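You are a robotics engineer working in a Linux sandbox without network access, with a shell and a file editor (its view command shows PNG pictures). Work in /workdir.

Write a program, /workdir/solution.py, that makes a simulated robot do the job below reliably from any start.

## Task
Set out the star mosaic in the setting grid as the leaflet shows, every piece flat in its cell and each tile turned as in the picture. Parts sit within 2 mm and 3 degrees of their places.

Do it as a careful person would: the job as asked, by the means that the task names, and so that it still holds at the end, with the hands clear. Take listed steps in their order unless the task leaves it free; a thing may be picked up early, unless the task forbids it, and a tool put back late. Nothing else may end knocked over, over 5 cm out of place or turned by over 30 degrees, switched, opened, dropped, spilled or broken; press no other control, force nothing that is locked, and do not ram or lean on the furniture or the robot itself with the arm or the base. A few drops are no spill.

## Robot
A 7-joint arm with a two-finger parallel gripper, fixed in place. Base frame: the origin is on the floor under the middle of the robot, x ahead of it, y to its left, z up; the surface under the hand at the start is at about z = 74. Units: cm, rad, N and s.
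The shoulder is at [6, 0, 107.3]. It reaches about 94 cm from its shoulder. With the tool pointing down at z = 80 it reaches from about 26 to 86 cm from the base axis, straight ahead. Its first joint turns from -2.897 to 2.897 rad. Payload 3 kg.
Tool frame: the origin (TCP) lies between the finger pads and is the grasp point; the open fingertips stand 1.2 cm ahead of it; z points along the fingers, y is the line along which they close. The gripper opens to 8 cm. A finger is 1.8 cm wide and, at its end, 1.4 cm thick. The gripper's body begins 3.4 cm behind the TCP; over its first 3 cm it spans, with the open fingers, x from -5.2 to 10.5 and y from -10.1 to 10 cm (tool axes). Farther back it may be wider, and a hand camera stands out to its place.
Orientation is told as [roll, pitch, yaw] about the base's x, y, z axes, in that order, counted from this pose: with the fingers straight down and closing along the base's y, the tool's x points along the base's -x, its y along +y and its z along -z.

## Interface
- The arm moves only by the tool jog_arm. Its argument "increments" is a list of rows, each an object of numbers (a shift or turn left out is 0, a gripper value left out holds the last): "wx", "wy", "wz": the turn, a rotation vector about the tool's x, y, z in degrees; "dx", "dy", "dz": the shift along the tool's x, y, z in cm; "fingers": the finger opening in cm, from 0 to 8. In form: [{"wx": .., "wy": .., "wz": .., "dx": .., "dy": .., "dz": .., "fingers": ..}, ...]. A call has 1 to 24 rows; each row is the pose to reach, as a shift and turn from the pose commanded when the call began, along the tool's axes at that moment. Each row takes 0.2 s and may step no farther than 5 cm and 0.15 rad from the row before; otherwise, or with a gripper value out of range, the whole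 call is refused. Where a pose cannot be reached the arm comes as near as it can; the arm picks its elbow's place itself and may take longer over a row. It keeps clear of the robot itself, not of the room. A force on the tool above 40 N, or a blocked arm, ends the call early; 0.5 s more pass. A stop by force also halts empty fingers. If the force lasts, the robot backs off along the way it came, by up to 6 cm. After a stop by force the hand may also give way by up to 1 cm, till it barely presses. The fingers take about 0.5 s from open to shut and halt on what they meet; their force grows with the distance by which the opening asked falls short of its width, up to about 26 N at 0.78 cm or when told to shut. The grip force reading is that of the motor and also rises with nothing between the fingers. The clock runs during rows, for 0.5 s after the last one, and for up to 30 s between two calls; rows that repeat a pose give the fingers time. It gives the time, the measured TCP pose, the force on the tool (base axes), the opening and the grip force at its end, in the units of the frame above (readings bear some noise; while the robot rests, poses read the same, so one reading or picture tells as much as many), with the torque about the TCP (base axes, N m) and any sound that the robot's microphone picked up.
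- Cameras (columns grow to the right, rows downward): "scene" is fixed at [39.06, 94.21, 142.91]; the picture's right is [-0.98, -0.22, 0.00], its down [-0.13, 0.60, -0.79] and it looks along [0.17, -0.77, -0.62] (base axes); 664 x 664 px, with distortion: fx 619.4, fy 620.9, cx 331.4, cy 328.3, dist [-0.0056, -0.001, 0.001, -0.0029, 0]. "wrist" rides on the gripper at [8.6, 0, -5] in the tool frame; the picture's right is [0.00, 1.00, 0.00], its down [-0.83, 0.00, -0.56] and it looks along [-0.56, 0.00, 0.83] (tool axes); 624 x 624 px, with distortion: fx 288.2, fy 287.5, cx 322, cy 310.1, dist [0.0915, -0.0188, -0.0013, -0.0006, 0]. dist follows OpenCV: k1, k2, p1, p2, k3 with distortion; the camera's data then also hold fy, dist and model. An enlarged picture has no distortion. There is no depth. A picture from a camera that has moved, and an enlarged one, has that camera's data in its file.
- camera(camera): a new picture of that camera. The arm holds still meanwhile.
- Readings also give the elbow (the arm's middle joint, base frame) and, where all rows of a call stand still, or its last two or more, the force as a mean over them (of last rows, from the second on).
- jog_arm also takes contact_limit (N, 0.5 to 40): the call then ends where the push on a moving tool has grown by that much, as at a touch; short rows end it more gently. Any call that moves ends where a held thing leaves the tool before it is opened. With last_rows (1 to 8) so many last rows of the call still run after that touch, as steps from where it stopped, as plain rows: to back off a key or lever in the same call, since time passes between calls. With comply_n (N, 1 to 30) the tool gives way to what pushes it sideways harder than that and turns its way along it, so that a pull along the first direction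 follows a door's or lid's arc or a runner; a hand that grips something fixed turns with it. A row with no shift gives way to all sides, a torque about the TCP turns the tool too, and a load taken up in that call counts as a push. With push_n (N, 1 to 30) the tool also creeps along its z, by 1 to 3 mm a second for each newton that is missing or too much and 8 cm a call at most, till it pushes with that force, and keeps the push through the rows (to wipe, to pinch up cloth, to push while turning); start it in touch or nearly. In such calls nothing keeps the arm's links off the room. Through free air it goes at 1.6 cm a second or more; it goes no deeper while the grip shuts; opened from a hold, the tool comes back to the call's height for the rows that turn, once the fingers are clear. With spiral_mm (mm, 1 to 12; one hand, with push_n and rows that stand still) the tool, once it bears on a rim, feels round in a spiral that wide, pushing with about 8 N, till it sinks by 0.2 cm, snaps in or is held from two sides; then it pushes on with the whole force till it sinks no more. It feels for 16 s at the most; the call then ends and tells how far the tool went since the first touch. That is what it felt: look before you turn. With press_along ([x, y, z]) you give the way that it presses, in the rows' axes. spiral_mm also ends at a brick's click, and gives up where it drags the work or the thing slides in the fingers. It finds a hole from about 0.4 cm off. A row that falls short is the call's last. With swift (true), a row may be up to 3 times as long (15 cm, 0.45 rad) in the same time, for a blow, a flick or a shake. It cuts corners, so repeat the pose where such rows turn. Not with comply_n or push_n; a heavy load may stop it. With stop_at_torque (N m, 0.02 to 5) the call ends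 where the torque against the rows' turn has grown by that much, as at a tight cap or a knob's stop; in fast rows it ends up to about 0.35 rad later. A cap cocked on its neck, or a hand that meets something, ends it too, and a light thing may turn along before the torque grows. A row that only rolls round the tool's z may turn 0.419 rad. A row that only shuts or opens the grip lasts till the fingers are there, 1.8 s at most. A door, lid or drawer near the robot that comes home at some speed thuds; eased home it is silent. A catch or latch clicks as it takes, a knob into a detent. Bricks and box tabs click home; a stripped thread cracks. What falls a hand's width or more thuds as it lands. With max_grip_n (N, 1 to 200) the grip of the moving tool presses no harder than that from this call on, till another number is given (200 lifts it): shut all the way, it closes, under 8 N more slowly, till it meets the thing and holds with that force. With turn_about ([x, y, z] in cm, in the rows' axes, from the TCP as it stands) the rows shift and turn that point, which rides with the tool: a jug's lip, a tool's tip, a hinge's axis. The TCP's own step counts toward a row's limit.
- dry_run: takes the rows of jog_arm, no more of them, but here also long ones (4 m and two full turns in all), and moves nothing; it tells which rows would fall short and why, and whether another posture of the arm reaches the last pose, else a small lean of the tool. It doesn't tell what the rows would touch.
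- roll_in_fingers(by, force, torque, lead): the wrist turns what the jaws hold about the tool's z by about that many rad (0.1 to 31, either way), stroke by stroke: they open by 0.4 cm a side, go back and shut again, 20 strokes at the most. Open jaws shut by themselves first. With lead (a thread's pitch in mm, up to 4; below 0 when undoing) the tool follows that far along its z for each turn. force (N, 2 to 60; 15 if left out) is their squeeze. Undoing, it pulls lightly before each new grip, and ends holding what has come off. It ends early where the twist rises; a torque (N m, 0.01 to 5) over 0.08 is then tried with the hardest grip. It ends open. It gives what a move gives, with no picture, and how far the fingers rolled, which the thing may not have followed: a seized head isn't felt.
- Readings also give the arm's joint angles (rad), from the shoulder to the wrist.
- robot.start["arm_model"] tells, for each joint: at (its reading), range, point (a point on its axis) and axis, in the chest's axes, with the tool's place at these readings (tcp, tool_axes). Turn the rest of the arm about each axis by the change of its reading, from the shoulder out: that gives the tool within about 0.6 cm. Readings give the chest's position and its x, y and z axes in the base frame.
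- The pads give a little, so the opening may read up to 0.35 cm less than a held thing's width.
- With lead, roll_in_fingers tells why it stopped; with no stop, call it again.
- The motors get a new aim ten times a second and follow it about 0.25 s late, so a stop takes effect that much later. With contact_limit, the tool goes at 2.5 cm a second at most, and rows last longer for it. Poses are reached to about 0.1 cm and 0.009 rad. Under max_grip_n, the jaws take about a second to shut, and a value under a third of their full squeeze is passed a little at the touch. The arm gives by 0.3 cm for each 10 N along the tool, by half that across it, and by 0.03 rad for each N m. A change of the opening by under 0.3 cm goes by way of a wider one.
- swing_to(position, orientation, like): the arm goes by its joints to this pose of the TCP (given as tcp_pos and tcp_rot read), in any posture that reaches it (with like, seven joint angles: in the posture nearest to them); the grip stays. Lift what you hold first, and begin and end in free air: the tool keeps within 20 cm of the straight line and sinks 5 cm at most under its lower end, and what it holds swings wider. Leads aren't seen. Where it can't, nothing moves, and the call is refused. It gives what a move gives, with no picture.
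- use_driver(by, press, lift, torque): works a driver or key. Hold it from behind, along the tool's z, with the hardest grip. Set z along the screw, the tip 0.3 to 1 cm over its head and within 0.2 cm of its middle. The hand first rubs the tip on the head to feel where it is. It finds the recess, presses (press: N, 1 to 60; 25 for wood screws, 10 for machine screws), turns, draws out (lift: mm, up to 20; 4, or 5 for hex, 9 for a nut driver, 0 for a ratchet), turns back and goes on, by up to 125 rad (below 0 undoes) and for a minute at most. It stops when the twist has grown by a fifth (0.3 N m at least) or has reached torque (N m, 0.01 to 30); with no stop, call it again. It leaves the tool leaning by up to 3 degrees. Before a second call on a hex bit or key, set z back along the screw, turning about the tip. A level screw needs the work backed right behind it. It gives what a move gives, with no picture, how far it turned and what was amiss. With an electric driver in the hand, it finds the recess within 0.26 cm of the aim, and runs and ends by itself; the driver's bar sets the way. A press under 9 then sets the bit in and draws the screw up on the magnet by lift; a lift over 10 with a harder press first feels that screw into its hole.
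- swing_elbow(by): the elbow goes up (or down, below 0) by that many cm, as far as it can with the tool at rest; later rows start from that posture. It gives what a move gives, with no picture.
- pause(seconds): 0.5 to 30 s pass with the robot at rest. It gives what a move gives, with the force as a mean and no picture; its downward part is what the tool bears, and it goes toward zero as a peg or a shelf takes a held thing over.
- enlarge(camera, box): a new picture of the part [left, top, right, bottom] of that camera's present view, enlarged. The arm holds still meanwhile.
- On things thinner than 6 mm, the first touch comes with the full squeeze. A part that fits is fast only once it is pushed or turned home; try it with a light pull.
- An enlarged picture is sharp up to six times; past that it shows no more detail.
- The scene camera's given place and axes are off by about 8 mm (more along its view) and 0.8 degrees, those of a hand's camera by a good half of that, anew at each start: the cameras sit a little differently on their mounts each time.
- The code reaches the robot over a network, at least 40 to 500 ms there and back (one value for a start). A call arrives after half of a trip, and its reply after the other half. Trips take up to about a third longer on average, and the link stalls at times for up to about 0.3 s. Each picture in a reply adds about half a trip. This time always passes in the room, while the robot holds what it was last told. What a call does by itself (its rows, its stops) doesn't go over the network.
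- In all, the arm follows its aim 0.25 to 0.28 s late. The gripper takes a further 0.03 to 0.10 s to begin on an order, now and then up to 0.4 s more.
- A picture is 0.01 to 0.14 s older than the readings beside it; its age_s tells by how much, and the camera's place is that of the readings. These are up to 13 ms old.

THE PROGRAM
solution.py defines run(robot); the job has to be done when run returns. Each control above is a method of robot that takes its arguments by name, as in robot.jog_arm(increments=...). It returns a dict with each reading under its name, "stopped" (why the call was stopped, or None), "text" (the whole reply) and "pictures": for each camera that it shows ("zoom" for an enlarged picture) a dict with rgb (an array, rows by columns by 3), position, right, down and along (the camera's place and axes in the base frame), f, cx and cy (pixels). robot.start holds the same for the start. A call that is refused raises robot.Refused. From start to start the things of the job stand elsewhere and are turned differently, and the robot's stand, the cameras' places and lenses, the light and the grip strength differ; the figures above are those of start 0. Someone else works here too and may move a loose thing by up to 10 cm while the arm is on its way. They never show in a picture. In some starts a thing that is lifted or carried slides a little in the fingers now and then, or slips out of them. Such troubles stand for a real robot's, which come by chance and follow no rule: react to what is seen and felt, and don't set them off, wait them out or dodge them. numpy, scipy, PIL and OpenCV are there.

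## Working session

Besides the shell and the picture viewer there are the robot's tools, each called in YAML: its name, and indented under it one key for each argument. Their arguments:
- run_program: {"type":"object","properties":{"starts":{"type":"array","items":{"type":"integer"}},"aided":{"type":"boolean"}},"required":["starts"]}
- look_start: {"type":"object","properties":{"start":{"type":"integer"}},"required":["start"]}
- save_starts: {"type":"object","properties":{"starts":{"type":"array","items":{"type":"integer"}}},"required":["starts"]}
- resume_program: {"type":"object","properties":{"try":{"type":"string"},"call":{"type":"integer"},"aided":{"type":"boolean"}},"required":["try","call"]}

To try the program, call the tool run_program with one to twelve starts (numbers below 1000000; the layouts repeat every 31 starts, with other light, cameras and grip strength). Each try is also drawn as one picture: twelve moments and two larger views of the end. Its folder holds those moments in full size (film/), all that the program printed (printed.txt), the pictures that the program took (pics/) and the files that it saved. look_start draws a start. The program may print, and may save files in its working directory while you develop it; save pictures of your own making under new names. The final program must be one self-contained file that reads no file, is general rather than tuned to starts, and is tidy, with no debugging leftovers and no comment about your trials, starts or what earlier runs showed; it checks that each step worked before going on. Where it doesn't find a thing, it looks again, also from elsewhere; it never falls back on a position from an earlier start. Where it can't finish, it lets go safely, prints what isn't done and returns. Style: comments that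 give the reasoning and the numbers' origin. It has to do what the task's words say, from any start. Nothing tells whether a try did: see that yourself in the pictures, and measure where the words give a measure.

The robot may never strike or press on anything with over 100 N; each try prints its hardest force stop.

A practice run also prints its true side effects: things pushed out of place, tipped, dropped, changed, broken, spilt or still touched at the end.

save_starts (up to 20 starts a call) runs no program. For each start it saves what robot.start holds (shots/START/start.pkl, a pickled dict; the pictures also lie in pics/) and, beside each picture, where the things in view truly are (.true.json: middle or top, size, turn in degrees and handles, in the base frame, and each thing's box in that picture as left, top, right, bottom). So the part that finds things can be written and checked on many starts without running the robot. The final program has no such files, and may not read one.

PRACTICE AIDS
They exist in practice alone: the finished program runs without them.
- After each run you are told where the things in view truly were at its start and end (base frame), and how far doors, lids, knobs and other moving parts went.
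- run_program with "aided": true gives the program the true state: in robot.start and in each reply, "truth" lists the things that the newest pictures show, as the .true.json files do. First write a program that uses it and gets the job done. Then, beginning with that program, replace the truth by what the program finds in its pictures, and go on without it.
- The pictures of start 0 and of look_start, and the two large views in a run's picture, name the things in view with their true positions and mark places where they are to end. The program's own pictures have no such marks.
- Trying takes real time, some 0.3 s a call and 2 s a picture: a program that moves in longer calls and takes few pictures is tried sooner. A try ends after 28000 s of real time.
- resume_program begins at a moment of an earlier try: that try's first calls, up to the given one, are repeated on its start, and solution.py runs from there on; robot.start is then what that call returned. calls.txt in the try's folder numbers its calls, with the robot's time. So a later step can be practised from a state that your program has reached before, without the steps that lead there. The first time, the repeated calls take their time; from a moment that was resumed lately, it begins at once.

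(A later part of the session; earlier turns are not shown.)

```bash
cd /workdir; cat dev/parts/3_*.py dev/parts/4_*.py
```

```text
# ---------------------------------------------------------------- the pieces

# Colours as they come out once the picture is balanced on the grid's grey.
GREY = 130.0
BLUE, ORANGE, CREAM, RED = np.array([(40, 62, 125), (181, 130, 35), (205, 192, 172), (154, 69, 43)])
ANY = np.zeros(3)

# How freely a fit may shift and turn a piece, along and about the piece's own axes.
LYING = np.array([1, 1, 1e-4, 1e-5, 1e-5, 0.3])
SUNK = np.array([0.03, 0.03, 1, 1e-5, 1e-5, 0.01])
FREE = np.array([1, 1, 1, 0.2, 0.2, 0.3])


def colour_classes(top):
    """How much each pixel of a map looks like each glaze, from 0 to 1.

    Balanced, warm is 0.3 on wood, 0 on the grid, 0.1 on cream, 0.7 on orange and -0.5 on
    blue; red is 0.15 on wood and 0.37 on red. Cream is 2.2 times as light as wood, the
    grid 1.4 times and a strip 0.4 times. The limits leave room for shadow and glare.
    """
    wood = top.seen & (abs(top.warm - 0.3) < 0.08) & (top.red < 0.2)
    grey = top.seen & (abs(top.warm) < 0.04)
    levels = np.r_[top.light[wood], top.light[grey] / 1.4]
    light = top.light / (np.median(levels) if len(levels) else GREY / 1.4)
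    neutral = ramp(top.warm, 0.22, 0.15) * ramp(top.warm, -0.2, -0.1)
    tinted = np.maximum(ramp(top.warm, 0.015, 0.055), ramp(light, 1.7, 2.0))
    yellowish = ramp(top.warm, 0.38, 0.5) * ramp(top.red, 0.3, 0.25)
    classes = {"blue": ramp(top.warm, -0.06, -0.22),
               "orange": yellowish * ramp(light, 0.5, 0.8),
               "red": ramp(top.red, 0.18, 0.26),
               "cream": neutral * tinted * ramp(light, 0.9, 1.25),
               "black": neutral * (0.45 + 0.55 * ramp(light, 0.95, 0.65))}
    return {name: share * top.seen for name, share in classes.items()}


def pattern(kind, x, y):
    """Where a piece shows which glaze, and a band just round it."""
    a, b = HALF[kind]
    out = np.maximum(abs(x) - a, abs(y) - b)
    face = ramp(out, 0.0, -0.25)
    if kind == "sun":
        radius = np.hypot(x - a, y - b)
        parts = {"orange": radius < SUN_DISC - 0.1, "blue": radius > SUN_RING + 0.1}
    elif kind == "point":
        parts = {"blue": x + y > 0.15, "cream": x + y < -0.15}
    elif kind == "diamond":
        parts = {"red": abs(x) + abs(y) < DIAMOND - 0.15, "cream": abs(x) + abs(y) > DIAMOND + 0.2}
    else:
        parts = {"black": True}
    # A strip's side is as black as its top, so the band keeps farther off.
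    near = 0.6 if kind == "strip" else 0.15
    band = (out > near) & (out < near + 0.6)
    return {name: face * part for name, part in parts.items()}, band


def spot_pieces(view, frame, half, kinds):
    """Pieces whose top lies near a frame's plane, by their patterns; good to about 0.3 cm."""
    top = Map(view, frame, half, 4.0)
    radius = int(13 * top.scale)
    shares = {name: correlator(share, radius) for name, share in colour_classes(top).items()}
    found = []
    for kind in kinds:
        period = 2 * np.pi / len(SAME_TURNS[kind])
        step = np.radians(2.5 if kind == "strip" else 7.5)
        best, best_yaw = np.zeros(top.seen.shape), np.zeros(top.seen.shape)
        for yaw in np.arange(0, period, step):
            parts, band = pattern(kind, *top.stencil(np.hypot(*HALF[kind]) + 1.6, yaw))
            # A glaze should end at the outline, and for a strip that is all there is to go by.
            score, outside = 1.0, (0.9 if kind == "strip" else 0.35) * unit_sum(band)
            for name, part in parts.items():
                score = score * np.clip(shares[name](unit_sum(part) - outside), 0, 1)
            score = score ** (1 / len(parts))
            best_yaw[score > best] = yaw
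            best = np.maximum(best, score)
        peaks = (best == ndimage.maximum_filter(best, 9)) & (best > 0.4)
        found += [Piece(kind, flat(top.point(index), yaw_of(frame) + best_yaw[tuple(index)]),
                        best[tuple(index)]) for index in np.argwhere(peaks)]
    return found


def overlap(a, b):
    """Whether two finds claim the same room."""
    return any(np.isfinite(one.top_at(other.pose[:3, 3], 0.6)) for one, other in ((a, b), (b, a)))


def same_piece(a, b, within):
    shift, turn, _ = misfit(a.pose, b.pose, a.kind)
    return a.kind == b.kind and shift < within and turn < 0.15


def distinct(pieces):
    """The pieces, best first, without those that overlap a better one."""
    kept = []
    for piece in sorted(pieces, key=lambda piece: -piece.score):
        if not any(overlap(piece, other) for other in kept):
            kept.append(piece)
    return kept


def edges(kind, eye):
    """Points on the edges that an eye sees, all in the piece's frame.

    Returns the points, their tangents, the change of colour towards the tangent's left
    (zero where any will do) and the number of the edge each lies on: 0 to 3 are the
    outline, 1 and 3 being a strip's ends.
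    """
    a, b = HALF[kind]
    lines = []

    def line(start, end, z, change):
        start, end = np.r_[start, z], np.r_[end, z]
        length = np.linalg.norm(end - start)
        count = int(np.clip(length / 0.25, 8, 36))
        share = np.linspace(0.25 / length, 1 - 0.25 / length, count)[:, None]
        tangents = np.tile((end - start) / length, (count, 1))
        lines.append((start + share * (end - start), tangents, change))

    corners = np.array([(a, b), (-a, b), (-a, -b), (a, -b)])
    for start, end in zip(corners, np.roll(corners, -1, 0)):
        middle = (start + end) / 2
        outward = middle / np.linalg.norm(middle)
        slant = np.arctan2((eye[:2] - middle) @ outward, abs(eye[2]))
        # The line of sight grazes a rounded edge inside the sharp corner. On a black strip
        # the edge also mirrors what lies behind, as if it were 2.5 times as round.
        inset = ROUNDING * (1 + (abs(np.sin(slant)) - 1) / np.cos(slant)) * outward
        if kind != "strip":
            line(start - inset * (slant < 0), end - inset * (slant < 0), 0, ANY)
        elif slant >= 0:
            line(start, end, -THICK, ANY)   # its side is as black as its top
        elif slant > -1.15:
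            line(start - 2.5 * inset, end - 2.5 * inset, 0, ANY)
        else:
            lines.append((np.zeros((0, 3)), np.zeros((0, 3)), ANY))   # too grazing to be trusted
    if kind == "point":
        line((-a, b), (a, -b), 0, BLUE - CREAM)
    elif kind == "diamond":
        tips = DIAMOND * np.array([(1, 0), (0, 1), (-1, 0), (0, -1)])
        for start, end in zip(tips, np.roll(tips, -1, 0)):
            line(start, end, 0, RED - CREAM)
    elif kind == "sun":
        angle = np.linspace(np.pi + 0.1, 1.5 * np.pi - 0.1, 18)
        ray = np.c_[np.cos(angle), np.sin(angle), 0 * angle]
        for radius, change in ((SUN_DISC, ORANGE - CREAM), (SUN_RING, CREAM - BLUE)):
            lines.append(((*HALF[kind], 0) + radius * ray, np.cross((0, 0, 1), ray), change))
    counts = [len(points) for points, _, _ in lines]
    return (np.vstack([points for points, _, _ in lines]), np.vstack([way for _, way, _ in lines]),
            np.repeat([change for _, _, change in lines], counts, 0),
            np.repeat(np.arange(len(lines)), counts))


Trace = namedtuple("Trace", "points normals pixels strength scale line")


def trace_edges(view, kind, where, window):
    """Where the picture shows a piece's edges, searched within window cm across each."""
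    points, tangents, changes, line = edges(kind, (inverse(where) @ view.camera)[:3, 3])
    world = place_points(where, points)
    pixels = view.project(world)
    along = view.project(place_points(where, points + 0.08 * tangents)) - pixels
    # Pictures run clockwise, so the tangent's left on the top face is (dy, -dx) there.
    normals = along[:, ::-1] * (1, -1) / (np.linalg.norm(along, axis=1, keepdims=True) + 1e-9)
    lefts = np.cross((0, 0, 1), tangents)
    aside = view.project(place_points(where, points + 0.08 * lefts)) - pixels
    scale = np.maximum(np.sum(aside * normals, 1) / 0.08,
                       0.7 * view.focal[0] / np.linalg.norm(world - view.camera[:3, 3], axis=1))
    scale = np.minimum(scale, 80.0)
    reach = np.maximum(window * scale, 2.0)
    step = max(0.5, reach.max() / 24)
    count = int(np.ceil((reach.max() + 3) / step))
    offsets = np.arange(-count, count + 1) * step
    across = pixels[:, None] + offsets[:, None] * normals[:, None]
    samples = [view.sample(across + shift * along[:, None]) for shift in (-1.5, -0.5, 0.5, 1.5)]
    colours = np.mean([colour for colour, _ in samples], 0)
    seen = np.all([clear for _, clear in samples], 0)
    blur = max(1.0, 0.012 * np.median(scale), step)
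    slope = ndimage.gaussian_filter1d(colours, blur / step, 1, order=1) * 2.5 * blur / step
    slope /= ndimage.gaussian_filter1d(colours.mean(-1), 2 * blur / step, 1)[..., None] + 30
    size = np.linalg.norm(changes, axis=1, keepdims=True)
    strength = np.where(size > 0, np.einsum("ijk,ik->ij", slope, changes / (size + 1e-9)),
                        np.linalg.norm(slope, axis=-1))
    strength *= ndimage.minimum_filter1d(seen, 2 * int(2 / step + 0.5) + 1, 1)
    peak = np.zeros(strength.shape, bool)
    peak[:, 1:-1] = (strength[:, 1:-1] > strength[:, :-2]) & (strength[:, 1:-1] >= strength[:, 2:])
    off = abs(offsets / reach[:, None])
    merit = np.sqrt(np.maximum(strength, 0)) * np.where(off <= 1, 1 - 0.7 * off ** 2, 0) * peak
    at = np.clip(merit.argmax(1), 1, 2 * count - 1)
    rows = np.arange(len(at))
    before, here, after = (strength[rows, at + shift] for shift in (-1, 0, 1))
    bend = np.minimum(before - 2 * here + after, -1e-9)
    between = np.clip(0.5 * (before - after) / bend, -0.5, 0.5)   # the top of a parabola
    pixels = pixels + (offsets[at] + between * step)[:, None] * normals
    keep = np.all(seen | (abs(offsets) > 3), 1)
    return Trace(*(values[keep] for values in
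                   (points, normals, pixels, here * (merit[rows, at] > 0), scale, line)))


def fit_piece(view, kind, start, spread, windows=(0.5, 0.3, 0.15, 0.1)):
    """Fits a piece's edges to a picture. Its score is the share of them that were met."""
    def errors(x):
        pixels = view.project(place_points(moved(x), trace.points))
        return np.sum((pixels - trace.pixels) * trace.normals, 1)

    def moved(x):
        return start @ pose(x[:3], x[3:])

    x, unsure = np.zeros(6), 0.035
    if kind == "strip":
        # Highlights make its edges twice as unsure as a tile's, and they hardly tell its roll.
        unsure, spread = 0.07, spread * (1, 1, 1, 0.03, 0.1, 1)
    for window in windows:
        trace = trace_edges(view, kind, moved(x), max(window, 3 * unsure))
        if len(trace.points) < 30:
            return Piece(kind, start, 0.0)
        # Steps under 6 % of the brightness are grain, and no edge is better than 0.7 px.
        trust = ramp(trace.strength, 0.06, 0.25)
        noise = np.maximum(unsure * trace.scale, 0.7)
        for _ in range(3):
            error = errors(x)
            slopes = np.stack([(errors(x + 1e-4 * unit) - error) / 1e-4 for unit in np.eye(6)], 1)
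            stray = error / np.maximum(noise, 0.3 * window * trace.scale)
            weight = trust / noise ** 2 / (1 + stray ** 2) ** 2
            normal = slopes.T @ (weight[:, None] * slopes) + np.diag(spread ** -2.0)
            x -= np.linalg.solve(normal, slopes.T @ (weight * error) + x / spread ** 2)
    return Piece(kind, moved(x), fit_score(kind, trace, abs(errors(x)) / noise))


def fit_score(kind, trace, strays):
    """The geometric mean, over groups of edges that each must show, of the share that does."""
    met = ramp(trace.strength, 0.05, 0.1) * ramp(strays, 2.0, 1.0)
    lines = np.flatnonzero(np.bincount(trace.line) > 3)
    if kind == "strip":
        # Only an end tells where along its line a strip lies. It outdoes the wood's grain.
        end_met = ramp(trace.strength, 0.15, 0.3) * ramp(strays, 3.0, 2.0)
        met = np.where(trace.line % 2, end_met, met)
        # A neighbour may hide the foot of its long side.
        met = np.maximum(met, 0.4 * (trace.line % 2 == 0) * (trace.points[:, 2] < 0))
        groups = [lines[lines == n] for n in lines] + [[]] * (not any(lines % 2))
    else:
        # The glaze's edges count as much as the outline: they tell a tile's kind and turn.
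        groups = [lines[lines < 4], lines[lines >= 4]]
    shares = [np.mean([met[trace.line == n].mean() for n in group] or 0.0) for group in groups]
    return np.prod(shares) ** (1 / len(shares))


def looks_black(view, where):
    """Whether a strip lies here rather than grey grid, whose channels have like edges."""
    top = Map(view, where, np.subtract(HALF["strip"], 0.3), 4.0)
    return top.seen.any() and np.percentile(top.light[top.seen], 40) < 0.5 * GREY


# ---------------------------------------------------------------- the arm

# The last joint lets the upright hand turn this far from the arm's own direction.
YAW_RANGE = (-1.8, 3.4)
SLIDE = 13   # the longest slide: it has to fit into one call


def tool_pose(reply):
    return pose(reply["tcp_pos"], Rotation.from_euler("xyz", reply["tcp_rot"]).as_rotvec()) @ DOWN


def upright(at, yaw):
    return flat(at, yaw) @ DOWN


class Arm:
    """Moves the tool between poses in the base frame.

    Rows count from the commanded pose, which no reading gives, so it is kept in aim.
    """

    def __init__(self, robot):
        self.robot = robot
        self.read(robot.start)
        self.aim = self.tool
        self.shoulder = np.add(robot.start["chest position"], robot.start["arm_model"]["point"][1])

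    def read(self, reply):
        self.tool, self.gap = tool_pose(reply), reply["finger_gap"]
        self.joints = np.array(reply["joint angles"])

    def bearing(self, where):
        return np.arctan2(*(where[:2, 3] - self.shoulder[:2])[::-1])

    def wrist_turn(self, tool):
        """The tool's yaw from the arm's direction, counted so that it never crosses the stop."""
        middle = np.mean(YAW_RANGE)
        return middle + wrap(yaw_of(tool @ DOWN) - self.bearing(tool) - middle)

    def spare_reach(self, tool):
        """How much farther the arm could stretch, from the lengths in its model.

        The sixth joint lies 20.7 behind the TCP and 8.8 to the side, at most 71.4 from
        the shoulder.
        """
        way = tool[:3, 3] - self.shoulder
        along = way @ tool[:3, 2]
        return 71.4 - np.hypot(along - 20.7, np.sqrt(way @ way - along ** 2) - 8.8)

    def reaches(self, tool):
        return self.spare_reach(tool) > 0.3 and YAW_RANGE[0] < self.wrist_turn(tool) < YAW_RANGE[1]

    def glide(self, start, end, step, turn=0.14, eased=True):
        """The poses of a straight move in steps up to these; yaw and lean change apart."""
        def parts(tool):
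            yaw = self.bearing(tool) + self.wrist_turn(tool)
            return np.r_[tool[:3, 3], turn_of(tool @ DOWN @ flat((0, 0, 0), -yaw)), yaw]

        first, change = parts(start), parts(end) - parts(start)
        steps = max(np.linalg.norm(change[:3]) / step,
                    (np.linalg.norm(change[3:6]) + abs(change[6])) / turn, 0.1)
        # The eased move is 1.5 times as fast as its mean at its fastest.
        shares = np.linspace(0, 1, int(np.ceil(steps * (1.5 if eased else 1))) + 1)[1:]
        if eased:
            shares = shares ** 2 * (3 - 2 * shares)
        return [pose(x[:3], x[3:6]) @ upright((0, 0, 0), x[6])
                for x in first + shares[:, None] * change]

    def rows(self, poses):
        names = ("dx", "dy", "dz", "wx", "wy", "wz")
        return [dict(zip(names, np.r_[offset[:3, 3], np.degrees(turn_of(offset))].tolist()))
                for offset in inverse(self.aim) @ np.array(poses)]

    def can_pass(self, stations):
        """Whether the robot itself finds the way through these poses within reach."""
        for turn in (0.5, 0.8, 1.2, 2.0):
            poses = [p for start, end in zip([self.aim] + stations, stations)
                     for p in self.glide(start, end, 30 * turn, turn, eased=False)]
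            if len(poses) <= 24:
                break
        try:
            return "would fall short" not in self.robot.dry_run(increments=self.rows(poses))
        except self.robot.Refused:
            return False

    def follow(self, poses, fingers=None, **options):
        """Runs through poses. Returns whether a touch ended that, under a contact limit."""
        for first in range(0, len(poses), 24):
            part = poses[first:first + 24]
            rows = self.rows(part)
            if fingers is not None:
                rows[0]["fingers"] = float(np.clip(fingers, 0, 8))
            try:
                reply = self.robot.jog_arm(increments=rows, **options)
            except self.robot.Refused as refusal:
                raise Setback(f"a move was refused: {refusal}")
            self.read(reply)
            stopped = reply["stopped"]
            if stopped and "row's line" in stopped:
                way = part[-1][:3, 3] - self.aim[:3, 3]
                share = (self.tool[:3, 3] - self.aim[:3, 3]) @ way / (way @ way + 1e-9)
                self.aim = part_way(self.aim, part[-1], np.clip(share, -0.5, 1.5))
                return True
            if stopped or "out of reach" in reply["text"]:
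                self.aim = self.tool
                raise Setback(stopped or "a pose was out of reach")
            self.aim = part[-1]
        return False

    def move(self, target, step=2.0, fingers=None):
        self.follow(self.glide(self.aim, target, step), fingers)

    def feel(self, target, limit=3.0):
        """Creeps to a pose, or till it touches; 0.1 a row keeps the overshoot to a few newtons."""
        return self.follow(self.glide(self.aim, target, 0.1, eased=False), contact_limit=limit)

    def drag(self, shift):
        """Shifts the fingertips sideways while they bear down with 4 N on what they touch."""
        poses = self.glide(self.aim, pose(shift) @ self.aim, SLIDE / 21.5, eased=False)
        self.follow([self.aim] * 2 + poses, push_n=4, press_along=(-self.aim[2, :3]).tolist())
        self.aim = self.tool

    def set_fingers(self, gap):
        self.follow([self.aim] * 2, gap)

    def take_bearings(self):
        """Draws aim towards the reading, in free air. Every stop leaves it a little unsure.

        Friction alone holds the tool up to 0.3 off its aim, so less is only partly believed.
        """
        far = np.linalg.norm((self.tool - self.aim)[:3, 3]) > 0.35
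        self.aim = part_way(self.aim, self.tool, 0.9 if far else 0.25)

    def is_twisted(self):
        """Whether the elbow has gone far to a side, or the forearm has rolled over."""
        return abs(self.joints[2]) > 1.0 or abs(self.joints[4]) > 1.5

    def unwind(self, target):
        """Swings the empty hand to an upright pose, in the arm's plain elbow-up posture."""
        like = np.array([self.bearing(target), 0.2, 0, 2.1, 0, 0.8, -self.wrist_turn(target)])
        try:
            self.read(self.robot.swing_to(position=target[:3, 3].tolist(), like=like.tolist(),
                                          orientation=[0.0, 0.0, float(yaw_of(target @ DOWN))]))
        except self.robot.Refused as refusal:
            raise Setback(f"a swing was refused: {refusal}")
        self.aim = self.tool
```

```bash
cd /workdir; cat dev/parts/5_*.py dev/parts/6_*.py
```

```text
# ---------------------------------------------------------------- what is known of the table

def box_edges(spans, step):
    points = box_points(spans, step)
    return points[np.sum((points == points.min(0)) | (points == points.max(0)), 1) >= 2]


BODY = np.vstack([box_edges(box, 1.0) for box in HAND_BOXES])


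def fingertips(gap):
    spans = ((-FINGER_WIDE / 2, FINGER_WIDE / 2), (gap / 2, gap / 2 + FINGER_THICK), (TIP, TIP))
    tip = box_points(spans, 0.5)
    return np.unique(np.vstack([tip, tip * (1, -1, 1)]), axis=0)


def slid_to(where, eye, height):
    """A pose moved along an eye's line of sight to another height."""
    sight = where[:3, 3] - eye[:3, 3]
    return pose(sight * (height - where[2, 3]) / sight[2]) @ where


class Bench:
    """The grid, the leaflet, the loose pieces and those already set."""

    def __init__(self, grid, card, card_half):
        self.grid, self.card, self.card_half = grid, card, card_half
        self.table = grid[2, 3] - PLATE
        self.loose, self.seated = [], {}

    def card_points(self):
        slope = box_points(((0, 0), (-self.card_half, self.card_half), (0, CARD_HEIGHT)), 2.0)
        slope[:, 0] = slope[:, 2] * np.tan(CARD_LEAN)
        return place_points(self.card, slope)

    def mark_spots(self):
        """Notes where pieces may be put down: the box round those found is surely table."""
        places = place_points(inverse(self.grid), [self.grid[:3, 3]] +
                              [piece.pose[:3, 3] for piece in self.loose if piece.score > 0.6])
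        spans = (*zip(places.min(0)[:2], places.max(0)[:2]), (THICK - PLATE,) * 2)
        self.spots = place_points(self.grid, np.unique(box_points(spans, 1.5), axis=0))

    def over_grid(self, points, margin):
        local = place_points(inverse(self.grid), points)
        return np.abs(local[..., :2]).max(-1) < GRID_HALF + margin

    def surface(self, points, margin, skip=()):
        """The height of whatever lies under these points, or within margin of them."""
        height = np.where(self.over_grid(points, margin), self.grid[2, 3] + RIB, self.table)
        for piece in [*self.loose, *self.seated.values()]:
            if piece not in skip:
                height = np.maximum(height, piece.top_at(points, margin))
        behind, along, _ = np.moveaxis(place_points(inverse(self.card), points), -1, 0)
        card = np.clip(behind / np.tan(CARD_LEAN), 0, CARD_HEIGHT)
        card = np.where(abs(along) < self.card_half + 0.7, card, 0)
        return np.maximum(height, self.table + np.maximum(card, BOX_HEIGHT * (behind > BOX_DEPTH)))

    def room(self, tools, points, margin, skip=()):
        """How high points of the tool stay above everything, at each of these poses."""
        world = np.array([place_points(tool, points) for tool in tools])
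        return np.min(world[..., 2] - self.surface(world, margin, skip), -1)

    def lies_flat(self, piece):
        return abs(piece.pose[2, 3] - self.table - THICK) < 0.1 and tilt_of(piece.pose) < 0.02

    def loose_of(self, kind):
        return [piece for piece in self.loose if piece.kind == kind]

    def pieces_at(self, points, margin):
        return {piece for piece in self.loose if np.isfinite(piece.top_at(points, margin)).any()}

    def pieces_on(self, piece):
        return {other for other in self.pieces_at(piece.points(1.0), -0.2)
                if other.pose[2, 3] > piece.pose[2, 3] + 0.3}

    def rested(self, kind, where):
        """The lowest pose at this place in which a piece lies on top of all that is there."""
        a, b = HALF[kind]
        level, base = levelled(where), box_points(((-a, a), (-b, b), (1, 1)), 0.6)
        itself = [piece for piece in self.loose_of(kind) if apart(piece.pose, where) < 1.5]
        under = self.surface(place_points(level, base), -0.1, itself)
        plane = linprog((0, 0, 1), -base, -under, bounds=((-0.4, 0.4), (-0.4, 0.4), (None, None))).x
        return raised(level, plane[2] + THICK - where[2, 3]) @ pose(turn=(plane[1], -plane[0], 0))

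    def measure(self, view, rough):
        """The exact pose of a find. A piece lies flat on the table unless something props it."""
        lying = Piece(rough.kind, slid_to(levelled(rough.pose), view.camera, self.table + THICK))
        if not self.over_grid(lying.points(2.0), -0.5).any():
            lying = fit_piece(view, rough.kind, lying.pose, LYING)
        if lying.score > 0.75:
            return lying
        propped = self.measure_propped(view, rough)
        return propped if propped.score > max(0.6, lying.score + 0.15) else lying

    def measure_propped(self, view, rough):
        """The best fit of a find among the poses in which other things would hold it up."""
        def can_rest(where):
            # Between the ribs a piece may lie up to their height lower.
            top = self.rested(kind, where)[2, 3]
            return top > self.table + THICK + 0.2 and -0.3 < top - where[2, 3] < RIB + 0.2

        kind, starts = rough.kind, [rough.pose]
        # Among tiles and ribs a strip's ends are hard to spot, so it may lie farther along.
        shifts = np.arange(-2.4, 2.5, 0.8) if kind == "strip" else (0,)
        for height, shift in itertools.product(self.table + np.arange(1.5, 3.1, 0.3), shifts):
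            guess = slid_to(rough.pose @ pose((shift, 0, 0)), view.camera, height)
            start = self.rested(kind, guess)
            starts.append(raised(start, height - start[2, 3]))
        fits = [fit_piece(view, kind, start, FREE) for start in starts if can_rest(start)]
        fits = [fit for fit in fits if fit.score > 0.5 and tilt_of(fit.pose) < 0.5
                and can_rest(fit.pose) and (kind != "strip" or looks_black(view, fit.pose))]
        if not fits:
            return Piece(kind, rough.pose)
        best = max(fits, key=lambda fit: fit.score)
        # One picture tells depth poorly. What lies under the piece tells it better.
        height = self.rested(kind, best.pose)[2, 3]
        rest = self.rested(kind, slid_to(best.pose, view.camera, height))
        settled = fit_piece(view, kind, rest, LYING)
        agrees = settled.score > best.score - 0.03 and abs((rest - best.pose)[2, 3]) < 0.45
        return settled if agrees else best

    def scan(self, view, centre, half, on_grid=False):
        """Brings the loose pieces round a point up to date with a view. Returns those seen."""
        frame = flat((*centre[:2], self.table + THICK), yaw_of(self.grid))

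        def in_view(piece):
            top = piece.points(1.2)
            top = top[top[:, 2] >= np.median(top[:, 2])]
            sight = view.camera[:3, 3] - piece.pose[:3, 3]
            return (np.all(np.abs((inverse(frame) @ piece.pose)[:2, 3]) < np.subtract(half, 2))
                    and sight[2] > 0.45 * np.linalg.norm(sight)
                    and view.sample(view.project(top)[None])[1].mean() > 0.85)

        seated = [piece.kind for piece in self.seated.values()]
        kinds = [kind for kind in HALF if seated.count(kind) < COUNTS[kind]]
        finds = [find for find in spot_pieces(view, frame, half, kinds)
                 if not self.over_grid(find.pose[:3, 3], 0)]
        if on_grid:
            for piece in self.seated.values():
                if piece.kind == "strip":
                    view.hide(piece.points(2.0))   # black on black shows no edges
            finds += spot_pieces(view, raised(self.grid, RIB + THICK), GRID_HALF + 6, kinds)
        # Glare may hide a known piece's colours, but hardly its edges.
        known = [piece for piece in self.loose if in_view(piece)]
        finds = distinct([find for find in finds if not self.is_seated(find, view)])
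        finds = [find for find in finds
                 if in_view(find) and not any(same_piece(find, piece, 0.4) for piece in known)]
        fits = [self.measure(view, piece) for piece in known + finds]
        fits = distinct([fit for fit in fits if fit.score > 0.5 and not self.is_seated(fit, view)])
        for fit in fits:
            fit.failures = max([old.failures for old in self.loose_of(fit.kind)
                                if overlap(old, fit)], default=0)
        others = [old for old in self.loose if not any(overlap(old, fit) for fit in fits)]
        for piece in set(others) & set(known):
            piece.doubts += np.linalg.norm((piece.pose - view.camera)[:3, 3]) < 25
        self.loose = fits + [piece for piece in others if piece.doubts < 3]
        return fits

    def is_seated(self, find, view):
        """Whether a find is a seated piece. To one eye that may seem to lie higher than it does."""
        lowered = Piece(find.kind, slid_to(find.pose, view.camera, self.grid[2, 3] + THICK))
        return any(same_piece(lowered, piece, 0.6) for piece in self.seated.values())


# ---------------------------------------------------------------- choosing grasps

# The hand meets a piece at the pose tool, its fingers open to gap, and takes it to the pose
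# goal. The deed is to "set" it in its slot, or to "carry" or "slide" it to a handier spot.
Plan = namedtuple("Plan", "deed piece tool gap goal")

HOVER = 5.5       # from this high a tile and its neighbours are in view
PRESS_GAP = 0.5   # nearly shut: the fingertips press as one without squeezing each other
# How deep the fingertips grip. Resting on the neighbours they then hold a piece level with
# the ribs' tops. The lesser depth gets hold of a piece that sits between ribs.
PINCHES = (0.6, 0.38)


def width_of(piece):
    return 2 * HALF[piece.kind][1]


def quarters_of(piece):
    return (0, 2) if piece.kind == "strip" else range(4)


def grasp_pose(piece, quarter, offset, depth):
    """The tool across a piece. The hand camera is on the side of negative offsets."""
    return piece.pose @ flat((0, 0, 0), quarter * np.pi / 2) @ upright((offset, 0, TIP - depth), 0)


def tool_at_goal(plan):
    return plan.goal @ inverse(plan.piece.pose) @ plan.tool


def ranked(entries):
    """The items of (cost, item) pairs, cheapest first."""
    return [item for _, item in sorted(entries, key=lambda entry: entry[0])]


def pressing_pose(piece, way, lean, yaw):
    """The tool leaning this way, its lowest fingertip edge on the near side of a piece's top."""
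    tool = pose(turn=lean * level_way(way - np.pi / 2)) @ upright((0, 0, 0), yaw)
    tips = place_points(tool, fingertips(PRESS_GAP))
    lowest = tips[tips[:, 2] < tips[:, 2].min() + 0.05].mean(0)
    # The spot is 1.1 inside a tile's edge, and on a strip's middle line.
    near = -level_way(way) @ piece.pose[:3, :3] * ((3, 0, 0) if piece.kind == "strip" else 1.3)
    return pose(place_points(piece.pose, near) - lowest) @ tool


def level_way(angle):
    return np.array([np.cos(angle), np.sin(angle), 0.0])


class Planner:
    """Finds moves that the arm reaches and that leave room for fingers and hand."""

    def __init__(self, arm, bench):
        self.arm, self.bench = arm, bench

    def hand_cost(self, tool, skip=()):
        """Infinite where the hand can't be; more than 0 where its body comes near something."""
        room = self.bench.room([tool], BODY, 0.3, skip)[0] if self.arm.reaches(tool) else -1
        return np.inf if room < 0 else max(0.0, 2 - room)

    def way_cost(self, start, end):
        turn = self.arm.wrist_turn(start) - self.arm.wrist_turn(end)
        return 0.03 * apart(start, end) + 0.5 * abs(turn)

    def spare_over(self, where):
        return self.arm.spare_reach(upright(raised(where, TIP)[:3, 3], 0))

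    def lookout(self, piece):
        """An upright pose that shows a piece whole; a strip from the side, with both its ends.

        Glare may hide a piece, so each doubt brings another side and a greater height.
        """
        lack = max(0.0, 2 - self.spare_over(piece.pose))
        height = HOVER + 3 * (piece.kind == "strip") + 2 * piece.doubts + lack
        at = piece.pose[:3, 3] - lack * level_way(self.arm.bearing(piece.pose)) + (0, 0, height)
        options = []
        for quarter, rise in itertools.product(quarters_of(piece), (0, 4, 8)):
            tool = raised(upright(at, yaw_of(piece.pose) + (quarter + 1) * np.pi / 2), rise)
            way = self.way_cost(self.arm.aim, tool)
            # The camera looks ahead, to a piece beyond reach, where the hand isn't turned.
            cost = rise + lack * (1 - np.cos(self.arm.wrist_turn(tool))) / 2
            cost += self.hand_cost(tool) + (abs(way - 1) if piece.doubts else way)
            options.append((cost, tool))
        return ranked(options)[0]

    def grasps(self, piece, offsets):
        """All workable grasps at these offsets from a piece's middle, as (cost, tool, gap)."""
        if self.bench.pieces_on(piece):
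            return
        for quarter, offset, depth in itertools.product(quarters_of(piece), offsets, PINCHES):
            tool = grasp_pose(piece, quarter, offset, depth)
            cost = self.hand_cost(tool) + 2 * self.way_cost(self.arm.aim, tool)
            if np.isinf(cost) or not self.arm.reaches(raised(tool, HOVER)):
                continue
            # After each failure another side of the piece is favoured.
            cost += piece.failures * (3 + 2 * ((quarter + piece.failures) % 2))
            cost += 2 * abs(offset) / HALF[piece.kind][0] - 15 * depth
            for play, margin, tight in ((1.2, 0.3, 0), (0.8, 0.15, 2), (0.5, 0.05, 6)):
                gap = width_of(piece) + play
                if self.bench.room([tool], fingertips(gap), margin, [piece])[0] > 0.04:
                    yield cost + tight, tool, gap
                    break

    def direct(self, pieces, slot):
        """The best plan that takes one of these pieces straight to a slot, or None."""
        plans = []
        for piece in pieces:
            # Gripped 1.5 off its middle, a strip has one end well within the camera's view.
            grasps = self.grasps(piece, (-1.5 if piece.kind == "strip" else 0.0,))
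            for (cost, tool, gap), turn in itertools.product(grasps, SAME_TURNS[slot.kind]):
                plan = Plan("set", piece, tool, gap, slot.pose @ flat((0, 0, 0), turn * np.pi / 2))
                end = tool_at_goal(plan)
                # With no neighbour under the fingers the piece goes right down.
                held_up = self.bench.room([end], fingertips(width_of(piece)), 0, [piece])[0] < -0.2
                cost += self.hand_cost(end, [piece]) + self.way_cost(tool, end) + 1.5 * held_up
                if np.isfinite(cost):
                    plans.append((cost, plan))
        return next(iter(ranked(plans)), None)

    def first_passable(self, plans, lift):
        """The first of these plans whose way the robot itself finds within reach, or None."""
        for plan in itertools.islice(plans, 12):
            end = tool_at_goal(plan)
            if self.arm.can_pass([raised(plan.tool, HOVER), plan.tool, raised(end, lift), end]):
                return plan
        return None

    def carry(self, pieces):
        """The best plan that carries one of these pieces to a handier spot, or None."""
        grasps = []
        for piece in pieces:
            # The whole width of the fingers stays on the piece.
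            offsets = np.linspace(-1, 1, 7) * (HALF[piece.kind][0] - 1.0)
            for cost, tool, gap in self.grasps(piece, offsets):
                grasps.append((cost, (piece, tool, gap)))
        plans = (Plan("carry", piece, tool, gap, goal) for piece, tool, gap in ranked(grasps)[:12]
                 for goal in self.goals(piece, tool))
        return self.first_passable(plans, 3)

    def goals(self, piece, tool):
        """The best few spots, with finger room all round, for a piece that is held like this."""
        bench, held, goals = self.bench, inverse(piece.pose) @ tool, []
        for turn in (0.0, -0.4, 0.4, -0.8, 0.8, -1.57, 1.57):
            yaw = yaw_of(piece.pose) + turn
            patch = Piece(piece.kind, flat((0, 0, 0), yaw)).points(2.0)
            covered = bench.surface(bench.spots[:, None] + patch, 2.6, [piece]) > bench.table
            for spot in bench.spots[~covered.any(1)]:
                goal = flat(spot, yaw)
                spare = self.spare_over(goal)
                if spare > 2 and apart(goal, piece.pose) > 3:
                    # The outer 12 cm of the reach are kept free for pieces that are slid in.
                    cost = self.way_cost(tool, goal @ held) + abs(turn) + 0.3 * max(0, 12 - spare)
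                    goals.append((cost, goal))
        fitting = (goal for goal in ranked(goals) if self.hand_cost(goal @ held, [piece]) < np.inf)
        return itertools.islice(fitting, 0, 12, 4)

    def grips_at(self, piece, where):
        """For each grip of a piece lying here: its cost and the loose pieces in its way."""
        bench, tips = self.bench, fingertips(width_of(piece) + 1.2)
        lack = 2 * max(0.0, 2.5 - self.spare_over(where))
        yield lack + 8, set()   # no grip at all, as yet
        for quarter in quarters_of(piece):
            tool = grasp_pose(Piece(piece.kind, where), quarter, 0, PINCHES[1])
            if self.arm.reaches(tool) and bench.room([tool], tips, 0.3, bench.loose)[0] > 0:
                crowd = bench.pieces_at(place_points(tool, tips), 0.6)
                yield lack + self.hand_cost(tool, bench.loose), crowd

    def slide_goal(self, piece):
        """Where to slide a piece so that it can be gripped, and which pieces must go first."""
        bench, points, on_it = self.bench, piece.points(0.8), self.bench.pieces_on(piece)
        # What is close by already does not bar a slide away from it.
        points = points[bench.surface(points, 0.5, [piece]) <= bench.table]
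        places = [(-1.0, piece.pose, on_it)]
        for angle in yaw_of(piece.pose) + np.arange(24 * bench.lies_flat(piece)) * np.pi / 12:
            in_way = on_it
            for distance in range(1, SLIDE + 1):
                shift = distance * level_way(angle)
                goal = pose(shift) @ piece.pose
                if (bench.surface(points + shift, 0.5, bench.loose).max(initial=0) > bench.table
                        or np.linalg.norm(bench.spots - goal[:3, 3], axis=1).min() > 4):
                    break
                in_way = in_way | bench.pieces_at(points + shift, 0.5)
                # A strip follows best along its length.
                across = abs(shift @ piece.pose[:3, 1]) * (piece.kind == "strip")
                places.append((0.1 * distance + 0.3 * across, goal, in_way))
        options = []
        for cost, goal, in_way in places:
            for grip_cost, crowd in self.grips_at(piece, goal):
                first = (in_way | crowd) - {piece}
                options.append((cost + grip_cost + 1.5 * len(first), (goal, first)))
        return ranked(options)[0]

    def fetch(self, pieces):
        """A plan that makes one of these pieces handier, or else one that is in their way."""
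        considered = set()
        while pieces:
            goals = {piece: self.slide_goal(piece) for piece in pieces}
            free = [(piece, goal) for piece, (goal, first) in goals.items()
                    if not first and goal is not piece.pose]
            plan = self.slide(free) or self.carry(pieces)
            if plan:
                return plan
            considered.update(pieces)
            pieces = [piece for piece in self.bench.loose if piece not in considered
                      and any(piece in first for _, first in goals.values())]
        return None

    def slide(self, moves):
        """The best plan that slides one of these pieces to its goal, or None.

        Fingertips that press on its top take a piece along, however the hand is turned,
        and a hand that leans outwards reaches 10 cm farther than an upright one.
        """
        # Beyond a lean of 0.8 the arm's wrist would come within 3 cm of the pieces.
        leans, asides = np.arange(0, 0.81, 0.1), (0, -0.3, 0.3, -0.6, 0.6)
        turns, plans = np.arange(-1.6, 3.3, 0.4), []
        for (piece, goal), lean, aside, turn in itertools.product(moves, leans, asides, turns):
            bearing = self.arm.bearing(piece.pose)
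            tool = pressing_pose(piece, bearing + aside, lean, bearing + turn)
            plan = Plan("slide", piece, tool, PRESS_GAP, goal)
            cost = (2 * self.way_cost(self.arm.aim, tool) + 3 * lean + abs(aside)
                    + 2 * max(0, 1.5 - self.arm.spare_reach(tool))
                    + piece.failures * (3 + np.sin(2 * turn + 2 * piece.failures)))
            for station in (tool, tool_at_goal(plan), raised(tool, HOVER)):
                cost += self.hand_cost(station) if np.isfinite(cost) else 0
            if np.isfinite(cost):
                plans.append((cost, plan))
        return self.first_passable(ranked(plans), 0)

    def route(self, end, points, step):
        """Poses to end that keep points of the tool clear, drawing back or up if need be."""
        start, routes = self.arm.aim, []
        needed = min(0.8, *self.bench.room([start, end], points, 0.5)) - 0.05
        for back, up in ((0, 0), (0, 1.2), (3, 0), (7, 0), (7, 2), (12, 2), (12, 6), (18, 12)):
            shift = pose(-back * self.bench.grid[:3, 0] + (0, 0, up))
            stations = [start, shift @ start, shift @ end, end] if back or up else [start, end]
            poses = [p for a, b in zip(stations, stations[1:]) for p in self.arm.glide(a, b, step)]
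            room = self.bench.room(poses, points, 0.5).min()
            if room >= needed:
                return poses
            routes.append((-room, poses))
        return ranked(routes)[0]
```

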